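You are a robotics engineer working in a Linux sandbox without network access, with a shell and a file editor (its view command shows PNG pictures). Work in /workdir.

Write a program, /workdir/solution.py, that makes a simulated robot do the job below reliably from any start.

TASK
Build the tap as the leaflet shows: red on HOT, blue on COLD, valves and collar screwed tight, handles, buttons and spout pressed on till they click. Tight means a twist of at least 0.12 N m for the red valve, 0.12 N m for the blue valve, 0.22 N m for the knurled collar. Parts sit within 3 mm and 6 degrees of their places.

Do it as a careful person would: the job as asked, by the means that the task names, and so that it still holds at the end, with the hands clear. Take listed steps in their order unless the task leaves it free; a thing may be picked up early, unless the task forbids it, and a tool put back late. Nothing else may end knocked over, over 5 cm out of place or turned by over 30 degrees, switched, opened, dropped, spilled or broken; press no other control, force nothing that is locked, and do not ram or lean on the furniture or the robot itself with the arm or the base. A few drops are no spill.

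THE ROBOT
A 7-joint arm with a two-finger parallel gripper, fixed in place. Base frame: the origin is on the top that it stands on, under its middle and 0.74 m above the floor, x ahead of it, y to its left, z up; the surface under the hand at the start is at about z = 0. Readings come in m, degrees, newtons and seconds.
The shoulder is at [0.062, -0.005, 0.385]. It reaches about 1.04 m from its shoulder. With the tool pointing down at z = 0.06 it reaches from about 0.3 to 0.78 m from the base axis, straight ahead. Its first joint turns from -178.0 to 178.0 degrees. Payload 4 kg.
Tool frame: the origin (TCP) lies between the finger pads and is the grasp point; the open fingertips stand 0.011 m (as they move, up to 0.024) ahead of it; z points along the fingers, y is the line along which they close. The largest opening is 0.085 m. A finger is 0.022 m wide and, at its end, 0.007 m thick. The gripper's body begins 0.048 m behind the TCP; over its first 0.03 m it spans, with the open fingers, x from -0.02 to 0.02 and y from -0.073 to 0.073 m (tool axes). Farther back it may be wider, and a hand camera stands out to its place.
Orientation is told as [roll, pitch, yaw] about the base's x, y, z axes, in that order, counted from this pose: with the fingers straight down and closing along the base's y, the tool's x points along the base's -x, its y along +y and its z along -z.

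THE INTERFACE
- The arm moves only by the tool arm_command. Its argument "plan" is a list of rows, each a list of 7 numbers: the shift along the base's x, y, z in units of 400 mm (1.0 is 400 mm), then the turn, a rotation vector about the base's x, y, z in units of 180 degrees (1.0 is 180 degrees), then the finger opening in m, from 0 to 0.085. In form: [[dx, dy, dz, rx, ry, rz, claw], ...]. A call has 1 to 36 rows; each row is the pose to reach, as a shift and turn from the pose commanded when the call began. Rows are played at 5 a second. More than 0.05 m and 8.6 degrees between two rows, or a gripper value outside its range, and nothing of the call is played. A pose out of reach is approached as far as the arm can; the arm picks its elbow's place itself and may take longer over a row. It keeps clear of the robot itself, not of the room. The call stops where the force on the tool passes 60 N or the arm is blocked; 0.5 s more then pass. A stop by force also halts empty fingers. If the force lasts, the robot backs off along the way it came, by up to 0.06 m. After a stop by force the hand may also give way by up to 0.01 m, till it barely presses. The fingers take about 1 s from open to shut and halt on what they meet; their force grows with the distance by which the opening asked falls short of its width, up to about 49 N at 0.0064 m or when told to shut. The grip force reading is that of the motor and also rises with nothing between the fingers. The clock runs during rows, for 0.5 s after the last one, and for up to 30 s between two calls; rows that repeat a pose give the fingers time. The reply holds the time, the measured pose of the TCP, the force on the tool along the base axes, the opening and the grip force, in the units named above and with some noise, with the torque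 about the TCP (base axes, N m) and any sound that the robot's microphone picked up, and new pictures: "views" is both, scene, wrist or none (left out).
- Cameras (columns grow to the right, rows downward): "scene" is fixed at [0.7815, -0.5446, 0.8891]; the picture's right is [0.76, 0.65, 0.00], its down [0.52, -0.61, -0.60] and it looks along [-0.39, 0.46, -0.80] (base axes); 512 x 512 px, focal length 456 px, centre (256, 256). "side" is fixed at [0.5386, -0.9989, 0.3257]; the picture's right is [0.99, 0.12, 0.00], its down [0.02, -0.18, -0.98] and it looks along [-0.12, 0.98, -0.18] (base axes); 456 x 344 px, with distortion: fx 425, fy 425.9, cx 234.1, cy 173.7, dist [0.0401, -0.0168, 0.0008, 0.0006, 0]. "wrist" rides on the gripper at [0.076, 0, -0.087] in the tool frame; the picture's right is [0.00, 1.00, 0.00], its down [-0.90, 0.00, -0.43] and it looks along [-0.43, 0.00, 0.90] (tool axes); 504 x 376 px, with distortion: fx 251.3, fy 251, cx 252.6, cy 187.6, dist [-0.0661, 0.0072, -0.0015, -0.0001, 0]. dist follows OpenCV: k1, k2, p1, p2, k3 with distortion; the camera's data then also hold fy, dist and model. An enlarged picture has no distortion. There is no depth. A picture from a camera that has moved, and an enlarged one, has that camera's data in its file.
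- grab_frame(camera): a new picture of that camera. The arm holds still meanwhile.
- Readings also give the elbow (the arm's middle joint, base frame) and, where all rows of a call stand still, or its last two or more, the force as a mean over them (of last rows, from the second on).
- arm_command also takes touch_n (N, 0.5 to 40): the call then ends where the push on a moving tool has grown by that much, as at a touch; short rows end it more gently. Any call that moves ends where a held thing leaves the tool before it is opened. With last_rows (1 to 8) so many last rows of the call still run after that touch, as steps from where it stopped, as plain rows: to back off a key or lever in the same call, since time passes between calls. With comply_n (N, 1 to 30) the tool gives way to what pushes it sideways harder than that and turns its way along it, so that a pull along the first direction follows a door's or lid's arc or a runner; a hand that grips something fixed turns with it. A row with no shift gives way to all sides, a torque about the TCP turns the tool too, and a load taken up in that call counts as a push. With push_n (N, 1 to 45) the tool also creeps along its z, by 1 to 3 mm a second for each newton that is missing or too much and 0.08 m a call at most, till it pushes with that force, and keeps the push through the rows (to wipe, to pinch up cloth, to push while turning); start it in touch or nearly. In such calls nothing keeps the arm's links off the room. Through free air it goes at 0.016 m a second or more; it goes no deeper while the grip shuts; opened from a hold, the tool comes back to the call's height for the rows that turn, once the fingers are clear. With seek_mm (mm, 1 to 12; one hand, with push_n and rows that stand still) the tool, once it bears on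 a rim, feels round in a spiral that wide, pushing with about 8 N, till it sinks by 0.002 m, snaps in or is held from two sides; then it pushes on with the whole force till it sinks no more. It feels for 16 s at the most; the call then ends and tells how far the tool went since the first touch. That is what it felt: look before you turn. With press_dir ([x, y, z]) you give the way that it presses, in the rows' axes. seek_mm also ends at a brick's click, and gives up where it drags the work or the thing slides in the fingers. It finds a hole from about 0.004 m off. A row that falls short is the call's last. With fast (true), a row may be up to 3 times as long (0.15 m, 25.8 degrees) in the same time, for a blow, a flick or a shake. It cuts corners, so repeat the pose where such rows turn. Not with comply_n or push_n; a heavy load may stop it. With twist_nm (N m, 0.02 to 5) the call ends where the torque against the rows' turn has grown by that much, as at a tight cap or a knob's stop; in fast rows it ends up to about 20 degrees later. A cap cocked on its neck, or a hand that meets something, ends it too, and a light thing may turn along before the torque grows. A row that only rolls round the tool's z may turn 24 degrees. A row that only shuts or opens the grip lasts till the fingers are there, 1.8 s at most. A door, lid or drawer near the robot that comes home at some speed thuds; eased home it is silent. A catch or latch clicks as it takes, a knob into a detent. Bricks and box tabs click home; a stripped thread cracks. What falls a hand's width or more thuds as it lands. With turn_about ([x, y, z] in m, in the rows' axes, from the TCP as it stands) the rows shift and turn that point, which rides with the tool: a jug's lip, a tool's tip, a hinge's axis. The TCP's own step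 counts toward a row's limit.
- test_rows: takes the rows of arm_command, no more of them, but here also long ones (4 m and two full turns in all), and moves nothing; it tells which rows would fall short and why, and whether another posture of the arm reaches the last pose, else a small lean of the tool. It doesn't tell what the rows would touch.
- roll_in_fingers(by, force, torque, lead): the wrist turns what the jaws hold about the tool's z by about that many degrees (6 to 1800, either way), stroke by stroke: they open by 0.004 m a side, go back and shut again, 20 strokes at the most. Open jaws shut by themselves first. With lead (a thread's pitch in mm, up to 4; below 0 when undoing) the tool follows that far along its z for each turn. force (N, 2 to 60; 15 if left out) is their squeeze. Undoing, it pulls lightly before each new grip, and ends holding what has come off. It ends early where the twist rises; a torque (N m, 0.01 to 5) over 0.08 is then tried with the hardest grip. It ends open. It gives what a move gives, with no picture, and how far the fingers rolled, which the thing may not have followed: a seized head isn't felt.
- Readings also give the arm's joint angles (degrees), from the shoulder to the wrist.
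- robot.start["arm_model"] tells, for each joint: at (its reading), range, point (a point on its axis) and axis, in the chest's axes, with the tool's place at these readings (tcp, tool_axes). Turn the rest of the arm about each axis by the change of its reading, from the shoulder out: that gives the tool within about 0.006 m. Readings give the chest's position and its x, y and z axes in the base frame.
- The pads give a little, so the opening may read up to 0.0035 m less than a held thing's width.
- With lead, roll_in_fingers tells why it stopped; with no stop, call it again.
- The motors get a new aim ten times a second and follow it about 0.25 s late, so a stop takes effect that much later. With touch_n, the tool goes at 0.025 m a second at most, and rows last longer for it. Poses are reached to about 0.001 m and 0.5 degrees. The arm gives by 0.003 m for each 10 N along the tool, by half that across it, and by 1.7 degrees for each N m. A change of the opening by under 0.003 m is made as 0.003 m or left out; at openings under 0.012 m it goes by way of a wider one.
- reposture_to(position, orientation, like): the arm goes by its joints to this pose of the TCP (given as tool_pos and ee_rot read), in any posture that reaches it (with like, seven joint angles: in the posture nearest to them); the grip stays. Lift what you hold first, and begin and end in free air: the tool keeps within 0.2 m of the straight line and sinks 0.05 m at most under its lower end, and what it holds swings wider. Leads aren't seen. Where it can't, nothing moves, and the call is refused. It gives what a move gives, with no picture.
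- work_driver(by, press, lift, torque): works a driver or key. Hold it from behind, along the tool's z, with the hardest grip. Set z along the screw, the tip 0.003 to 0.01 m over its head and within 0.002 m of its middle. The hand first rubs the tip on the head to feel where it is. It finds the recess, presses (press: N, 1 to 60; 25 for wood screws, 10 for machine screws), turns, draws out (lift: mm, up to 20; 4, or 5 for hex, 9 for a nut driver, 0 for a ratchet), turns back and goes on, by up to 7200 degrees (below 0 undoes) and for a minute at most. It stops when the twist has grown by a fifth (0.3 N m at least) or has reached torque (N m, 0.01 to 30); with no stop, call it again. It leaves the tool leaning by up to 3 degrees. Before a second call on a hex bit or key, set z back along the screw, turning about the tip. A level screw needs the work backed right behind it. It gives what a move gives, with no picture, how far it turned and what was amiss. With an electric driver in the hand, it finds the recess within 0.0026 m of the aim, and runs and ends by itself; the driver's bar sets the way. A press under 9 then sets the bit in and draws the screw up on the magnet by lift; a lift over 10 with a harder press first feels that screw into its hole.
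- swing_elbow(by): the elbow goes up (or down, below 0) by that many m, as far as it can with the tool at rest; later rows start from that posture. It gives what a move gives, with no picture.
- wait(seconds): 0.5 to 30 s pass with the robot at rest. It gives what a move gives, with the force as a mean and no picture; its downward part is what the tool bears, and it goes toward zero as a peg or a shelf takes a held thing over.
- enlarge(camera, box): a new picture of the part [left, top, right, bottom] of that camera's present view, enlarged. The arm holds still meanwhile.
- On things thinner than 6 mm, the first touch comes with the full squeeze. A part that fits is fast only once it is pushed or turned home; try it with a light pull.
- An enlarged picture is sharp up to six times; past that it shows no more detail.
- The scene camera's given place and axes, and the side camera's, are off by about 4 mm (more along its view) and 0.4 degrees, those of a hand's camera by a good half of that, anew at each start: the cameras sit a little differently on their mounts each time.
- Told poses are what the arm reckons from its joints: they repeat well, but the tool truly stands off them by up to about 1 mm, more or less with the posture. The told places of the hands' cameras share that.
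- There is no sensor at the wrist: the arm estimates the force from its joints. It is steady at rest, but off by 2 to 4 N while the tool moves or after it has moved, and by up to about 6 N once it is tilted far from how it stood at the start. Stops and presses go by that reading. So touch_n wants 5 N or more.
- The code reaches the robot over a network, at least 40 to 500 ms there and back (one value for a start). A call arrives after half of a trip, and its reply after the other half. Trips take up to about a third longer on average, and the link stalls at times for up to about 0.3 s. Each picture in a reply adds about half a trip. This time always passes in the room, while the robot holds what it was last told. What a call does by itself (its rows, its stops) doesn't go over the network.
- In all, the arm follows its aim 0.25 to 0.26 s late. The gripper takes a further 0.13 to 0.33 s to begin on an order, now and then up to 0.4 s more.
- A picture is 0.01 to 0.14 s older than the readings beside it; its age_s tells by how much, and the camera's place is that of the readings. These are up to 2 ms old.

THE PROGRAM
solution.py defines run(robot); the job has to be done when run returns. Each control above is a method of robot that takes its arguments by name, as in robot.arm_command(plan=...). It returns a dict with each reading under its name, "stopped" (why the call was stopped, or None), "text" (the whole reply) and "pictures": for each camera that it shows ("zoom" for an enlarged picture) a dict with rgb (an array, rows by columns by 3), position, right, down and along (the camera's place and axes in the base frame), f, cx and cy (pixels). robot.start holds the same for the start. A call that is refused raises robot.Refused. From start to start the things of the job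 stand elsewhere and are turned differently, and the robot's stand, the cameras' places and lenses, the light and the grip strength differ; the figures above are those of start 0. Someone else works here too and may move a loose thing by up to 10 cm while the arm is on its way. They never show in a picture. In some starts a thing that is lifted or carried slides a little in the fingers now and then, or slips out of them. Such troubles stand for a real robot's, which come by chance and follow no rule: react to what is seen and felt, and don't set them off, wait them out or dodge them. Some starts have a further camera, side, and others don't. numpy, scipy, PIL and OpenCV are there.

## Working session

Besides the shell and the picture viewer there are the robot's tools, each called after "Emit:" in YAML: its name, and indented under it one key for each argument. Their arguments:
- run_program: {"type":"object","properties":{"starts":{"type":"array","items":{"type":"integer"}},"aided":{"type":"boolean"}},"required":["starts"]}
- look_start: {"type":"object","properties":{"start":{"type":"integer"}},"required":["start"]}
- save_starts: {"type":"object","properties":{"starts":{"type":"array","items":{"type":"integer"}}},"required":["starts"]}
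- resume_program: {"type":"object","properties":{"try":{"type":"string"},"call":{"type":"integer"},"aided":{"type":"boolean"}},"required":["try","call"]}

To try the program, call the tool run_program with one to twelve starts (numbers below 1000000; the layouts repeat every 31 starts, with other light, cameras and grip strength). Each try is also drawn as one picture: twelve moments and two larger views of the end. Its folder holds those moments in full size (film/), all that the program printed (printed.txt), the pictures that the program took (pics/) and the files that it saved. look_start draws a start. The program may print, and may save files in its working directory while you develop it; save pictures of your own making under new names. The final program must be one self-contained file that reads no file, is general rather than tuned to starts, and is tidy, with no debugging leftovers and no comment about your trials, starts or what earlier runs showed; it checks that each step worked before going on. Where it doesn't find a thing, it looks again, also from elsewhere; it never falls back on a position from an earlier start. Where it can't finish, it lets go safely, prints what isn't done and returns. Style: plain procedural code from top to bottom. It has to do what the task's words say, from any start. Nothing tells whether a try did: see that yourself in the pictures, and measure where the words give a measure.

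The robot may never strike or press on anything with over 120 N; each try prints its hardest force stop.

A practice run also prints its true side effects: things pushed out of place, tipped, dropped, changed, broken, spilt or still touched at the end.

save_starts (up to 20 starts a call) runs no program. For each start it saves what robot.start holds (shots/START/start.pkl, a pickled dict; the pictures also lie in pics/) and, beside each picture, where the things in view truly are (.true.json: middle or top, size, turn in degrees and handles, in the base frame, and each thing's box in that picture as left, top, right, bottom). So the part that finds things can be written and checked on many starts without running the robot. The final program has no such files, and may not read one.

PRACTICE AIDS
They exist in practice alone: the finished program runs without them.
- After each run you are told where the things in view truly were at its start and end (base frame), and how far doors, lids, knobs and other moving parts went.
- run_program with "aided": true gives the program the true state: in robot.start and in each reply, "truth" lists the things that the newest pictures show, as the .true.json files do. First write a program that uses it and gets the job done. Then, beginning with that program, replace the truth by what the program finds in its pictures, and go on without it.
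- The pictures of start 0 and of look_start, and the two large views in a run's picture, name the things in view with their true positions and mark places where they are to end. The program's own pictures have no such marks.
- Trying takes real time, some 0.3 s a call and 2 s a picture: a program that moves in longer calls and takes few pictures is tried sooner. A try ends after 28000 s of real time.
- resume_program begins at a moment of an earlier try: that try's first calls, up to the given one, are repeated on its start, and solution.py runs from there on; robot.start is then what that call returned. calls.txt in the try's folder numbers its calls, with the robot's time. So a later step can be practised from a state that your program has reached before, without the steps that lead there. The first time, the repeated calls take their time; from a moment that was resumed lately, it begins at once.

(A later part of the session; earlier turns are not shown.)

```bash
cd /workdir && ls && wc -l src/*.py && cat dev/mk.sh && cat /tmp/p1.txt | tail -20; ps aux | grep python | head
```

```text
__pycache__
dev
old
pics
runs
shots
solution.py
src
start0
  221 src/a_geo.py
  286 src/b_see.py
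  106 src/c_things.py
  371 src/d_arm.py
  256 src/e_look.py
  188 src/f_plan.py
  332 src/g_job.py
   43 src/h_run.py
 1803 total
#!/bin/bash
cd /workdir; cat src/*.py dev/hooks.py "$@" > solution.py; python -m py_compile solution.py && wc -l solution.py
032_start9 50 red valve on HOT ([-93.4, 82.8, 12.7], 83) 0.74/-2 0.58/-0 0.26/-8 0.24/-35 0.21/-27 0.23/5 3s 
      was  (array([-93.4, 82.8, 12.7]), '(-66.4 76.5 9.1 | yaw -99.3 tilt 82.7)') TRUE red valve [-91.1 83. 12.6] yaw -103 tilt 82
032_start9 90 red valve on HOT ([-90.1, -0.1, 82.5], 0) 0.13/-0 0.78/55 0.28/43 0.30/53 0.18/71 3s 
      was  (array([-90.1, -0.1, 82.5]), '(-90.1 -0.2 54.5 | yaw 17.3 tilt 0.2)') TRUE red valve [-88.6 -0.5 82.5] yaw 197 tilt 0
033_start10 68 red valve on HOT ([200.1, -224.7, 12.1], 90) 0.75/-2 0.75/-2 0.41/-3 0.74/-2 0.24/-23 0.23/-38 3s 
      was  (array([ 200.2, -224.7, 12.1]), '(205.1 -252.2 12.1 | yaw -169.7 tilt 89.9)') TRUE red valve [ 200. -224.5 12.5] yaw -170 tilt 90
033_start11 66 red valve on HOT ([-149.9, -225.4, 11.8], 90) 0.76/-3 0.76/-3 0.21/-37 0.49/-4 0.15/-31 0.27/2 3s 
      was  (array([-150. , -225.4, 11.8]), '(-176.5 -234.2 11.9 | yaw 108.0 tilt 90.2)') TRUE red valve [-152. -223.9 12.5] yaw 108 tilt 90
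033_start13 101 blue valve on COLD ([-126.6, -224.4, 11.9], 90) 0.74/-2 0.74/-2 0.27/-9 0.15/-9 0.17/-11 0.15/-27 4s 
      was  (array([-126.6, -224.4, 11.8]), '(-148.1 -206.5 11.6 | yaw 51.1 tilt 89.4)') TRUE blue valve [-127. -223.5 12.2] yaw -310 tilt 90
033_start13 127 blue valve on COLD ([174.6, -175.5, 11.3], 91) 0.68/-2 0.68/-3 0.67/-2 0.20/-15 0.15/-18 0.15/-18 3s 
      was  (array([ 174.6, -175.5, 11.3]), '(148.4 -185.3 11.8 | yaw 110.4 tilt 91.2)') TRUE blue valve [ 175.1 -174.4 11.9] yaw -250 tilt 90
033_start13 451 spout ([163.8, -246.3, 10.9], 90) 0.70/0 0.50/-2 0.45/-31 0.69/0 0.54/0 0.42/-12 12s 
      was  (array([ 164.5, -246.9, 8. ]), '(93.0 -189.6 3.7 | yaw 118.3 tilt 87.2)') TRUE swan neck spout [ 163.5 -246.5 11. ] yaw -147 tilt 90
033_start13 516 spout ([9.2, -50.1, 130.2], 0) 0.13/0 0.75/53 0.17/-70 0.25/4 0.19/-32 0.21/-91 12s 
      was  (array([ 7.8, -48.7, 130.8]), '(-5.1 9.5 61.0 | yaw 10.7 tilt 7.0)') TRUE swan neck spout [ 9.5 -48.6 131.1] yaw 11 tilt 0
033_start13 562 spout ([164.0, -257.8, 9.3], 91) 0.66/-3 0.67/-4 0.33/-23 0.44/-4 0.42/-16 0.36/-29 11s 
      was  (array([ 165.2, -257.9, 2.2]), '(176.7 -166.9 5.4 | yaw -16.4 tilt 85.0)') TRUE swan neck spout [ 162.1 -257.8 11. ] yaw -208 tilt 90
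033_start13 609 spout ([200.8, -223.4, 11.2], 90) 0.66/-1 0.49/-106 0.47/1 0.46/-96 0.36/-6 0.38/-11 11s 
      was  (array([ 200.6, -222.4, 11.4]), '(252.1 -298.4 11.5 | yaw 35.7 tilt 91.0)') TRUE swan neck spout [ 201.8 -221.2 10.9] yaw 16 tilt 90
agent     9102  0.0  0.0   4320  2628 ?        S    21:30   0:00 grep python
```

```bash
cd /workdir && cat src/a_geo.py src/b_see.py
```

```text
"""Assemble the kitchen tap as its leaflet shows.

Shapes are given in mm; everything else is in m and degrees. A pose is a 4 x 4 matrix.
The tap's frame has its origin on the table under the middle column, x towards COLD and
y away from the labels. A part's frame has z along its axis, from the end that goes in first.
"""
import itertools
import math
import re
from types import SimpleNamespace

import cv2
import numpy as np
from scipy.spatial import KDTree
from scipy.spatial.transform import Rotation

MM = 0.001
X, Y, Z = np.eye(3)


# ---------------------------------------------------------------- poses

def shift(*vector):
    pose = np.eye(4)
    pose[:3, 3] = np.ravel(vector)
    return pose


def turn(axis, degrees):
    pose = np.eye(4)
    pose[:3, :3] = cv2.Rodrigues(np.asarray(axis, float) * math.radians(degrees))[0]
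    return pose


def turn_about(point, axis, degrees):
    return shift(point) @ turn(axis, degrees) @ shift(-point)


def inverse(pose):
    return np.linalg.inv(pose)


def carry(pose, points):
    return np.asarray(points) @ pose[:3, :3].T + pose[:3, 3]


def norm(vectors):
    return np.linalg.norm(vectors, axis=-1)


def unit(vectors):
    return vectors / (norm(vectors)[..., None] + 1e-15)


def angle_between(a, b):
    return math.degrees(math.acos(np.clip(unit(a) @ unit(b), -1, 1)))


def turn_between(start, end):
    """Rotation vector, in degrees about the base axes, from one pose to another."""
    return Rotation.from_matrix(end[:3, :3] @ start[:3, :3].T).as_rotvec(degrees=True)


def heading(vector):
    return math.degrees(math.atan2(vector[1], vector[0]))


def wrapped(degrees, period=360):
    return (degrees + period / 2) % period - period / 2


def ramp(values, low, high):
    return np.clip((values - low) / (high - low), 0, 1)


# ---------------------------------------------------------------- shapes

BRASS, RED, BLUE, WHITE, WOOD, PAPER, BACKGROUND, PLAIN = range(8)


def skin(rings, paints):
    """Mesh of quadrilaterals over a stack of closed rings, with one paint for each band."""
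    a = np.asarray(rings) * MM
    b = np.roll(a, -1, axis=1)
    faces = np.stack([a[:-1], b[:-1], b[1:], a[1:]], axis=2)
    normals = unit(np.cross(b[1:] - a[:-1], a[1:] - b[:-1]))
    paint = np.repeat(np.array(paints)[:, None], a.shape[1], axis=1)
    edges = np.concatenate([np.stack([a[1:-1], b[1:-1]], 2), np.stack([a[:-1], a[1:]], 2)])
    sides = np.concatenate([np.stack([normals[:-1], normals[1:]], 2),
                            np.stack([normals, np.roll(normals, 1, axis=1)], 2)])
    sharp = (sides[:, :, 0] * sides[:, :, 1]).sum(-1) < 0.82
    sharp[:len(a) - 2] |= paint[:-1] != paint[1:]
    return {'faces': faces.reshape(-1, 4, 3), 'normals': normals.reshape(-1, 3), 'paint': paint.ravel(),
            'edges': edges.reshape(-1, 2, 3), 'sides': sides.reshape(-1, 2, 3), 'sharp': sharp.ravel()}


def circle(facets):
    angles = np.linspace(0, 2 * math.pi, facets, endpoint=False)
    return np.c_[np.cos(angles), np.sin(angles), 0 * angles]


def turned(profile, facets):
    """Solid of revolution; a profile point is (radius, height, paint from there on)."""
    return skin([circle(facets) * r + Z * z for r, z, _ in profile], [p[2] for p in profile[:-1]])


def block(x, y, z, paint):
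    corners = np.array([[x[0], y[0], 0], [x[1], y[0], 0], [x[1], y[1], 0], [x[0], y[1], 0]], float)
    middle = corners * 0 + corners.mean(0)
    return skin([middle + Z * z[0], corners + Z * z[0], corners + Z * z[1], middle + Z * z[1]], [paint] * 3)


def placed(mesh, pose):
    return dict(mesh, faces=carry(pose, mesh['faces']), edges=carry(pose, mesh['edges']),
                normals=mesh['normals'] @ pose[:3, :3].T, sides=mesh['sides'] @ pose[:3, :3].T)


def joined(*meshes):
    return {key: np.concatenate([mesh[key] for mesh in meshes]) for key in meshes[0]}


def surface_points(mesh, spacing):
    points = []
    for a, b, c, d in mesh['faces']:
        s = np.linspace(0, 1, 2 + int(max(norm(b - a), norm(c - d)) / spacing))[:, None, None]
        t = np.linspace(0, 1, 2 + int(max(norm(d - a), norm(c - b)) / spacing))[None, :, None]
        points.append(((a + (b - a) * s) * (1 - t) + (d + (c - d) * s) * t).reshape(-1, 3))
    points = np.concatenate(points)
    return points[np.sort(np.unique(np.round(points / (0.7 * spacing)), axis=0, return_index=True)[1])]


def painted(paint, *points):
    return [(r, z, paint) for r, z in points]


def valve_mesh(colour, facets, corner=30):
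    """The cameras see the hexagon's corners 30 degrees from where the fingers and the table meet them."""
    barrel = painted(colour, (0, 0), (8, 0), (9.4, 1.5)) + painted(BRASS, (9.4, 6), (9.4, 20))
    hexagon = painted(BRASS, (0, 20), (13.85, 20), (13.85, 30), (0, 30))
    stem = painted(colour, (9.4, 30), (9.4, 32.5)) + painted(BRASS, (3.9, 32.5), (3.9, 54.9), (2.6, 56), (0, 56))
    return joined(turned(barrel, facets), placed(turned(hexagon, 6), turn(Z, corner)), turned(stem, facets))


def shroud_mesh(_, facets):
    outside = painted(BRASS, (4.9, 16), (15, 16), (15, 0), (18.5, 0), (18.5, 13.8), (17.5, 14.5), (17.5, 19.2),
                      (17.1, 20))
    return turned(outside + painted(PLAIN, (4.9, 20), (4.9, 16)), facets)


def handle_mesh(colour, facets):
    hub = (painted(PLAIN, (0, 12), (4.3, 12)) + painted(colour, (4.3, 0), (11, 0))
           + painted(BRASS, (11, 5.6), (11, 21.1), (10.55, 22), (6.9, 22), (6.3, 20.5), (6.3, 15), (0, 15)))
    arm = painted(BRASS, (4.15, 10.3)) + painted(colour, (4.15, 19.1), (5.85, 22.25), (5.85, 26), (2.85, 29), (0, 29))
    arms = [placed(turned(arm, facets // 2), turn(Z, yaw) @ shift(0, 0, 14 * MM) @ turn(Y, 90))
            for yaw in range(0, 360, 90)]
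    return joined(turned(hub, facets), *arms)


def button_mesh(colour, facets):
    peg = painted(PLAIN, (0, 0), (4.8, 0), (5.7, 1))
    return turned(peg + painted(colour, (5.7, 5.4), (9.46, 5.4), (9.46, 13.4), (7, 16), (0, 16)), facets)


def liner_mesh(_, facets):
    outside = painted(WHITE, (10.8, 0), (12.9, 0), (12.9, 22.6), (16, 22.6), (16, 31.2), (12.1, 31.2))
    return turned(outside + painted(PLAIN, (10.8, 30.15), (10.8, 0)), facets)


def collar_mesh(_, facets):
    outside = painted(BRASS, (11, 21), (17.5, 21), (17.5, 0), (21.4, 0), (21.4, 23.6), (20.8, 24.2), (12.2, 24.2))
    return turned(outside + painted(PLAIN, (11, 22.9), (11, 21)), facets)


def spout_line(length):
    """Pose on the spout's centre line, so many mm from its foot; the nozzle is towards -y."""
    bent = np.clip(length - 94, 0, 50 * math.pi)
    return (shift(0, -50 * MM, min(length, 94) * MM) @ turn(X, math.degrees(bent / 50))
            @ shift(0, 50 * MM, max(length - 94 - bent, 0) * MM))


def spout_mesh(_, facets):
    rings = [(10.4, 6.5, PLAIN), (10.4, 8.1, BRASS), (10.4, 13.5, PLAIN), (10.4, 15.1, BRASS)]
    tube = [(10.4, s) for s in (*range(26, 90, 12), *np.linspace(94, 94 + 50 * math.pi, facets), 257)]
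    profile = (painted(BRASS, (0, 0), (8.9, 0), (10.4, 1.5)) + rings
               + painted(BRASS, *tube, (11.7, 257), (11.7, 270.8), (0, 270.8)))
    return skin([carry(spout_line(s), circle(facets) * r * MM) / MM for r, s, _ in profile], [p[2] for p in profile[:-1]])


def column_mesh(x, facets):
    side = [(26, 20), (26, 24), (18.45, 29), (18.45, 68.8), (18, 70), (11.25, 70), (10.05, 68.7), (10.05, 50)]
    middle = [(20, 20), (20, 69.3), (19.4, 70), (17.1, 70), (17.1, 80.8), (16.3, 82), (14.2, 82), (13, 81), (13, 50)]
    return placed(turned(painted(BRASS, (0, 20), *(side if x else middle), (0, 50)), facets), shift(x * MM, 0, 0))


def body_mesh(facets):
    pipes = [placed(turned(painted(BRASS, (9, 18), (9, 73)), facets), shift(0, 0, 35 * MM) @ turn(Y, side))
             for side in (-90, 90)]
    return joined(*pipes, *[column_mesh(x, facets) for x in (-90, 0, 90)])


def labels_mesh():
    labels = [(block(x, (-45, -31), (20, 20.2), colour), block(x, (-50.2, -50), (5, 15), colour))
              for x, colour in (((-112, -68), RED), ((68, 112), BLUE))]
    return joined(*itertools.chain(*labels))


def wood_mesh(length, width, height):
    """A wooden block with the two tabs that bolt it to the table."""
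    tabs = [block(sorted([side * length / 2, side * (length / 2 + 21)]), (-11, 11), (0, 4), PLAIN) for side in (-1, 1)]
    return joined(block((-length / 2, length / 2), (-width / 2, width / 2), (0, height), WOOD), *tabs)


def leaflet_mesh():
    """A leaning sheet, ruled into panels, on a flat foot."""
    panels = [block((x, x + 81), (-0.5, 0), z, PAPER) for x in np.arange(-202.5, 200, 81) for z in ((9, 141), (141, 273))]
    sheet = joined(block((-210, 210), (0, 2), (0, 304), PAPER), *panels)
    return joined(placed(sheet, shift(0, -96 * MM, 0) @ turn(X, -30)), block((-210, 210), (-90, 96), (0, 2), PLAIN))


def middle_of(mesh):
    return (mesh['faces'].min((0, 1)) + mesh['faces'].max((0, 1))) / 2


# ---------------------------------------------------------------- pictures

def camera_pose(picture):
    pose = shift(picture['position'])
    axes = np.array([picture['right'], picture['down'], picture['along']], float).T
    pose[:3, :3] = Rotation.from_matrix(axes).as_matrix()
    return pose


def pixels(view, points):
    local = carry(inverse(view.pose), points)
    return view.f * local[..., :2] / np.maximum(local[..., 2:], 1e-3) + view.centre


def rays(view, uv):
    return np.c_[(uv - view.centre) / view.f, np.ones(len(uv))]


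def on_level(view, uv, height):
    way = rays(view, uv) @ view.pose[:3, :3].T
    return view.pose[:3, 3] + way * (height - view.pose[2, 3]) / np.minimum(way[:, 2:], -1e-3)


def in_picture(view, uv, border=0):
    return ((uv >= border) & (uv < np.array(view.rgb.shape[1::-1]) - border)).all(-1)


def gradient_tensor(rgb):
    smooth = cv2.GaussianBlur(rgb.astype(np.float32), (0, 0), 0.9)
    gx, gy = cv2.Sobel(smooth, -1, 1, 0) / 8, cv2.Sobel(smooth, -1, 0, 1) / 8
    return np.dstack([(gx * gx - gy * gy).sum(2), 2 * (gx * gy).sum(2)])


def cast(view, mesh, uv):
    """Depth and paint of the mesh's nearest face at each pixel."""
    local = placed(mesh, inverse(view.pose))
    reach = (local['normals'] * local['faces'][:, 0]).sum(1)
    corners = view.f * local['faces'][..., :2] / np.maximum(local['faces'][..., 2:], 1e-3) + view.centre
    keep = (reach < 0) & (corners.max(1) >= uv.min(0)).all(1) & (corners.min(1) <= uv.max(0)).all(1)
    corners, span = corners[keep], np.roll(corners[keep], -1, axis=1) - corners[keep]
    lines = np.stack([span[..., 1], -span[..., 0],
                      span[..., 0] * corners[..., 1] - span[..., 1] * corners[..., 0]], 0).transpose(2, 0, 1)
    inside = (np.c_[uv, np.ones(len(uv))] @ lines >= -1e-6).all(0)
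    slope = rays(view, uv) @ local['normals'][keep].T
    depth = np.c_[np.where(inside, reach[keep] / np.minimum(slope, -1e-9), np.inf), np.full(len(uv), 1e3)]
    return depth.min(1), np.append(local['paint'][keep], BACKGROUND)[depth.argmin(1)]


def contour(view, mesh, spacing, cover=None):
    """Points on the edges of a mesh that the camera can see, and their normals in the picture."""
    edges = mesh['edges']
    facing = np.einsum('eij,ej->ei', mesh['sides'], view.pose[:3, 3] - edges.mean(1)) > 0
    edges = edges[np.where(mesh['sharp'], facing.any(1), facing[:, 0] != facing[:, 1])]
    ends = pixels(view, edges)
    run = np.append(0, np.cumsum(np.minimum(norm(ends[:, 1] - ends[:, 0]), 1000)))
    along = np.interp(np.arange(spacing / 2, run[-1], spacing), run, np.arange(len(run)))
    index = along.astype(int)
    points = edges[index, 0] + (edges[index, 1] - edges[index, 0]) * (along - index)[:, None]
    normals = unit(ends[index, 1] - ends[index, 0])[:, ::-1] * [1, -1]
    uv = pixels(view, points)
    seen = in_picture(view, uv, 3)
    if seen.any():
        depth = cast(view, joined(mesh, cover) if cover else mesh, uv[seen])[0]
        seen[seen] = carry(inverse(view.pose), points[seen])[:, 2] < depth + 0.4 * MM
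    return points[seen], normals[seen]


def edge_offsets(view, uv, normals, width):
    """For each contour point, how far along its normal the picture has an edge, and how surely."""
    steps = np.arange(-int(2.5 * width) - 2, int(2.5 * width) + 3)
    at = (uv[:, None] + normals[:, None] * steps[:, None] - 0.5).astype(np.float32)
    tensor = cv2.remap(view.tensor, at, None, cv2.INTER_LINEAR)
    nx, ny = normals[:, :1], normals[:, 1:]
    aligned = tensor[..., 0] * (nx * nx - ny * ny) + tensor[..., 1] * 2 * nx * ny
    strength = np.sqrt(np.maximum(aligned, 0))
    before, here, after = strength[:, :-2], strength[:, 1:-1], strength[:, 2:]
    peak = (here > before) & (here >= after) & (aligned > 0.7 * norm(tensor))[:, 1:-1]
    offsets = steps[1:-1] + np.clip(0.5 * (before - after) / np.minimum(before + after - 2 * here, -1e-6), -1, 1)
    weights = peak * ramp(here, view.grain, 3 * view.grain) * np.exp(-0.5 * (offsets / width) ** 2)
    return (weights * offsets).sum(1) / (weights.sum(1) + 1e-9), weights.max(1)


def fit(views, mesh, pose, play, start=2 * MM, axes=np.eye(4), others=(), sway=(0, 0, 0, 0, 0, 0)):
    """Move a mesh till its edges lie on those in the pictures.

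    play is how far it may be off: three shifts and three turns, along the given axes. sway is the same
    for the camera on its mount. Returns the pose and the share of the contour that was found.
    """
    scale = np.array([*play, *sway]) * np.tile(np.repeat([1, math.pi / 180], 3), 2)
    middle = middle_of(mesh)
    covers = [joined(view.arm, *others) for view in views]
    moved = np.zeros(12)
    for blur in np.geomspace(start, 0.15 * MM, 6):
        outlines = [contour(view, placed(mesh, pose), 4, cover) for view, cover in zip(views, covers)]
        outlines = [(view, carry(inverse(pose), points), normals)
                    for view, (points, normals) in zip(views, outlines) if len(points) > 10]
        if not outlines:
            return pose, 0.0
        for _ in range(4):
            pivot = carry(pose, middle)
            matrix, target, found = np.eye(12), -moved, []
            for view, points, normals in outlines:
                points = carry(pose, points)
                uv, local = pixels(view, points), carry(inverse(view.pose), points)
                width = max(blur * view.f / local[:, 2].mean(), 1.0)
                offsets, weights = edge_offsets(view, uv, normals, width)
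                seen = np.c_[normals * view.f, -((uv - view.centre) * normals).sum(1)] / local[:, 2:]
                push = seen @ view.pose[:3, :3].T
                rows = np.c_[push @ axes[:3, :3], np.cross(points - pivot, push) @ axes[:3, :3],
                             -seen, -np.cross(local, seen)] * scale / width
                matrix = matrix + 0.1 * (rows.T * weights) @ rows
                target = target + 0.1 * (rows.T * weights) @ offsets / width
                found.append(weights)
            step = np.linalg.solve(matrix, target)
            moved = moved + step
            slide, spin, camera_slide, camera_spin = (step * scale).reshape(4, 3)
            pose = shift(axes[:3, :3] @ slide) @ turn_about(pivot, axes[:3, :3] @ spin, 180 / math.pi) @ pose
            for view in views:
                view.pose = view.pose @ shift(camera_slide) @ turn(camera_spin, 180 / math.pi)
    return pose, float(np.concatenate(found).mean())


def new_view(picture, pose, grey, arm):
    tensor = gradient_tensor(picture['rgb'])
    grain = max(1.5, 2.5 * math.sqrt(np.percentile(norm(tensor), 30)))
    return SimpleNamespace(rgb=picture['rgb'], pose=pose, f=picture['f'], tensor=tensor, grain=grain, grey=grey,
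                           centre=np.array([picture['cx'], picture['cy']], float), arm=arm, layers={},
                           clear=np.ones(tensor.shape[:2], np.float32))


def common_colour(rgb):
    return np.median(np.log(rgb[rgb.max(2) > 70] + 12.0), axis=0)


def hide(view, mesh, border, spared=()):
    """Mark what a mesh covers in the picture, and so many pixels round it, as telling nothing."""
    local = placed(mesh, inverse(view.pose))
    front = ((local['normals'] * local['faces'][:, 0]).sum(1) < 0) & (local['faces'][..., 2] > 0.01).all(1)
    covered = np.zeros(view.clear.shape, np.uint8)
    for corners in np.round(8 * pixels(view, mesh['faces'][front & ~np.isin(mesh['paint'], spared)]) - 4):
        cv2.fillConvexPoly(covered, corners.astype(np.int32), 1, shift=3)
    view.clear[cv2.dilate(covered, None, iterations=border) > 0] = 0


def evidence(rgb, grey, pixel_size):
    """Layers from -1 to 1: for each paint how far a pixel speaks for it, then the direction of edges."""
    r, g, b = np.moveaxis(np.log(rgb.astype(np.float32) + 12) - grey, 2, 0)
    lit = ramp(np.maximum(r, b), -1.6, -1.2)
    red, blue = lit * ramp(r - 1.25 * g + 0.25 * b, 0.2, 0.4), lit * ramp(b - r, 0.25, 0.55)
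    warm = lit * ramp(r - b, 0.08, 0.24) * ramp(r - g, -0.03, 0.03) * (1 - red)
    gold = warm * ramp(g - b, 0.25, 0.5)
    surround = np.log(cv2.medianBlur(rgb[..., 1], min(int(0.04 / pixel_size), 60) * 2 + 1) + 12.0) - grey[1]
    white = ramp(g - surround, 0.04, 0.22) * (1 - ramp(r - b, 0.12, 0.24))
    tensor = gradient_tensor(rgb)
    strength = np.sqrt(norm(tensor))
    edges = tensor * (ramp(strength, 2, 10) / (strength ** 2 + 1e-6))[..., None]
    printed = ramp(cv2.blur(ramp(strength, 3, 8), (7, 7)), 0.2, 0.6) * (1 - gold)
    paints = [warm + gold, 2 * red, 2 * blue, 2 * white, 2 * warm - gold, 2 * printed,
              np.maximum(2 - warm - gold - 2 * red - 2 * blue, 0), 1 + 0 * g]
    return np.dstack([np.dstack(paints) - 1, edges]).astype(np.float32)


def layers_at(view, point, step):
    """The picture's evidence at about one pixel for each step at that point, and its scale."""
    pixel_size = norm(point - view.pose[:3, 3]) / view.f
    scale = min(1.0, 2 ** (round(2 * math.log2(pixel_size / step)) / 2))
    if scale not in view.layers:
        small = cv2.resize(view.rgb, None, fx=scale, fy=scale, interpolation=cv2.INTER_AREA)
        view.layers[scale] = evidence(small, view.grey, pixel_size / scale)
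    clear = cv2.resize(view.clear, None, fx=scale, fy=scale, interpolation=cv2.INTER_AREA)
    return np.pad(view.layers[scale] * clear[..., None], ((1, 1), (1, 1), (0, 0))), scale


def paint_samples(view, mesh, count, cover=None):
    """Points spread over what the camera sees of a mesh and just round it, with their paints."""
    corners = pixels(view, mesh['faces'].reshape(-1, 3))
    low, high = corners.min(0), corners.max(0)
    spacing = math.sqrt((high - low).prod() / count)
    grid = np.stack(np.meshgrid(*[np.arange(a - 1.5 * spacing, b + 2 * spacing, spacing)
                                  for a, b in zip(low, high)]), axis=-1)
    uv = grid.reshape(-1, 2)
    shaded = (mesh['paint'] == WHITE) & (mesh['normals'][:, 2] < 0.6)
    depth, paints = cast(view, dict(mesh, paint=np.where(shaded, PLAIN, mesh['paint'])), uv)
    on = paints != BACKGROUND
    keep = cv2.dilate(on.reshape(grid.shape[:2]).astype(np.uint8), None, iterations=2).ravel() > 0
    depth[~on] = depth[on].max(initial=0.01)
    if cover:
        keep &= cast(view, cover, uv)[0] > depth
    keep &= paints != PLAIN
    return carry(view.pose, rays(view, uv) * depth[:, None])[keep], paints[keep]


def grid(step, reach, rise=0):
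    """Shifts in steps, so far each way over the table and so far up and down."""
    flat, upright = [np.arange(-int(far / step), int(far / step) + 1) * step for far in (reach, rise)]
    return np.stack(np.meshgrid(flat, flat, upright), axis=-1).reshape(-1, 3)


def agreement(view, layers, scale, mesh, slides):
    """For each shift of a mesh, how well its paints and edges agree with a picture's evidence."""
    rim, normals = contour(view, mesh, 2 / scale)
    if len(rim) < 8:
        return np.zeros(len(slides))
    spots, paints = paint_samples(view, mesh, 130)
    lens = np.array([[view.f * scale, 0, view.centre[0] * scale + 1], [0, view.f * scale, view.centre[1] * scale + 1],
                     [0, 0, 1]]) @ view.pose[:3, :3].T
    points = np.concatenate([spots, rim]) - view.pose[:3, 3]
    u, v, w = (lens @ points.T).astype(np.float32)[..., None] + (lens @ slides.T).astype(np.float32)[:, None]
    cells = (np.clip(v / w, 0, len(layers) - 1).astype(int) * layers.shape[1]
             + np.clip(u / w, 0, layers.shape[1] - 1).astype(int)) * layers.shape[2]
    weights = 1 / np.bincount(paints)[paints] / len(set(paints))
    colour = weights @ layers.take(cells[:len(spots)] + paints[:, None])
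    nx, ny = normals.T
    edges = (nx * nx - ny * ny) @ layers.take(cells[len(spots):] + 8) + 2 * nx * ny @ layers.take(cells[len(spots):] + 9)
    return 0.3 * colour + 0.7 * edges / len(rim)


def best_first(matches):
    return sorted(matches, key=lambda match: -match[0])


def search(views, mesh, poses, step, slides):
    """Give each pose the shift that suits the pictures best. Returns their scores and poses, the best first."""
    sheets = [(view, *layers_at(view, carry(poses[0], middle_of(mesh)), step)) for view in views]
    matches = []
    for pose in poses:
        scores = np.mean([agreement(*sheet, placed(mesh, pose), slides) for sheet in sheets], axis=0)
        matches.append((scores.max(), shift(slides[scores.argmax()]) @ pose))
    return best_first(matches)


def best_match(views, thing, poses, step, reach):
    return search(views, thing.rough, poses, step, grid(step, reach))[0]


def blobs(view, paint, height, step, spacing, within):
    """Places at that height, the strongest first, where the picture shows a paint."""
    layers, scale = layers_at(view, on_level(view, np.array([view.rgb.shape[1::-1]]) / 2, height)[0], step)
    strength = cv2.GaussianBlur(np.maximum(layers[..., paint], 0), (0, 0), 1.5)
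    rows, columns = np.nonzero(strength > 0.1)
    points = on_level(view, (np.c_[columns, rows] - 0.5) / scale, height)[np.argsort(-strength[rows, columns])]
    points, places = points[within(points)], []
    while len(points):
        places.append(points[0])
        points = points[norm(points - points[0]) > spacing]
    return places


def colour_match(view, mesh, others=()):
    """From 0 to 1, how well the least fitting of a mesh's paints shows in the picture."""
    layers, scale = layers_at(view, middle_of(mesh), MM)
    spots, paints = paint_samples(view, mesh, 500, joined(view.arm, *others))
    uv = pixels(view, spots)
    seen = in_picture(view, uv, 1) & (paints != BACKGROUND)
    columns, rows = (uv[seen] * scale + 1).astype(int).T
    values, paints = layers[rows, columns, paints[seen]], paints[seen]
    return min([(1 + values[paints == p].mean()) / 2 for p in set(paints) if (paints == p).sum() > 5], default=0)


def letter_turn(view, button, paint):
    """By how many degrees a button must be turned about its axis for x to be its letter's right, and how surely."""
    x, y = np.meshgrid(*[np.arange(-5.5, 5.55, 0.1)] * 2)
    if paint == RED:
        ink = (abs(x) < 3.3) & (abs(y) < 4) & ((abs(x) > 1.6) | (abs(y) < 0.7))
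    else:
        ink = (abs(np.hypot(x, y) - 2.9) < 0.75) & ((x < 0) | (abs(y) > 1.2))
    letter = cv2.GaussianBlur(ink.astype(np.float32), (0, 0), 2)[8:-8, 8:-8]
    face, green = np.dstack([x, y, 16 + 0 * x]) * MM, view.rgb[..., 1].astype(np.float32)
    scores = []
    for degrees in range(-180, 180):
        uv = pixels(view, carry(button @ turn(Z, degrees), face)) - 0.5
        patch = cv2.remap(green, uv.astype(np.float32), None, cv2.INTER_LINEAR)
        scores.append(cv2.matchTemplate(patch, letter, cv2.TM_CCOEFF_NORMED).max())
    return int(np.argmax(scores)) - 180, max(scores)


def ink_share(view, labels, others):
    """How much of the labels' places shows their colours."""
    layers, scale = layers_at(view, middle_of(labels), 0.5 * MM)
    spots, paints = paint_samples(view, labels, 6000)
    uv = pixels(view, spots)
    seen = in_picture(view, uv, 1) & (paints != BACKGROUND)
    columns, rows = (uv[seen] * scale + 1).astype(int).T
    return np.maximum(layers[rows, columns, paints[seen]], 0).sum() / max(seen.sum(), 1)
```

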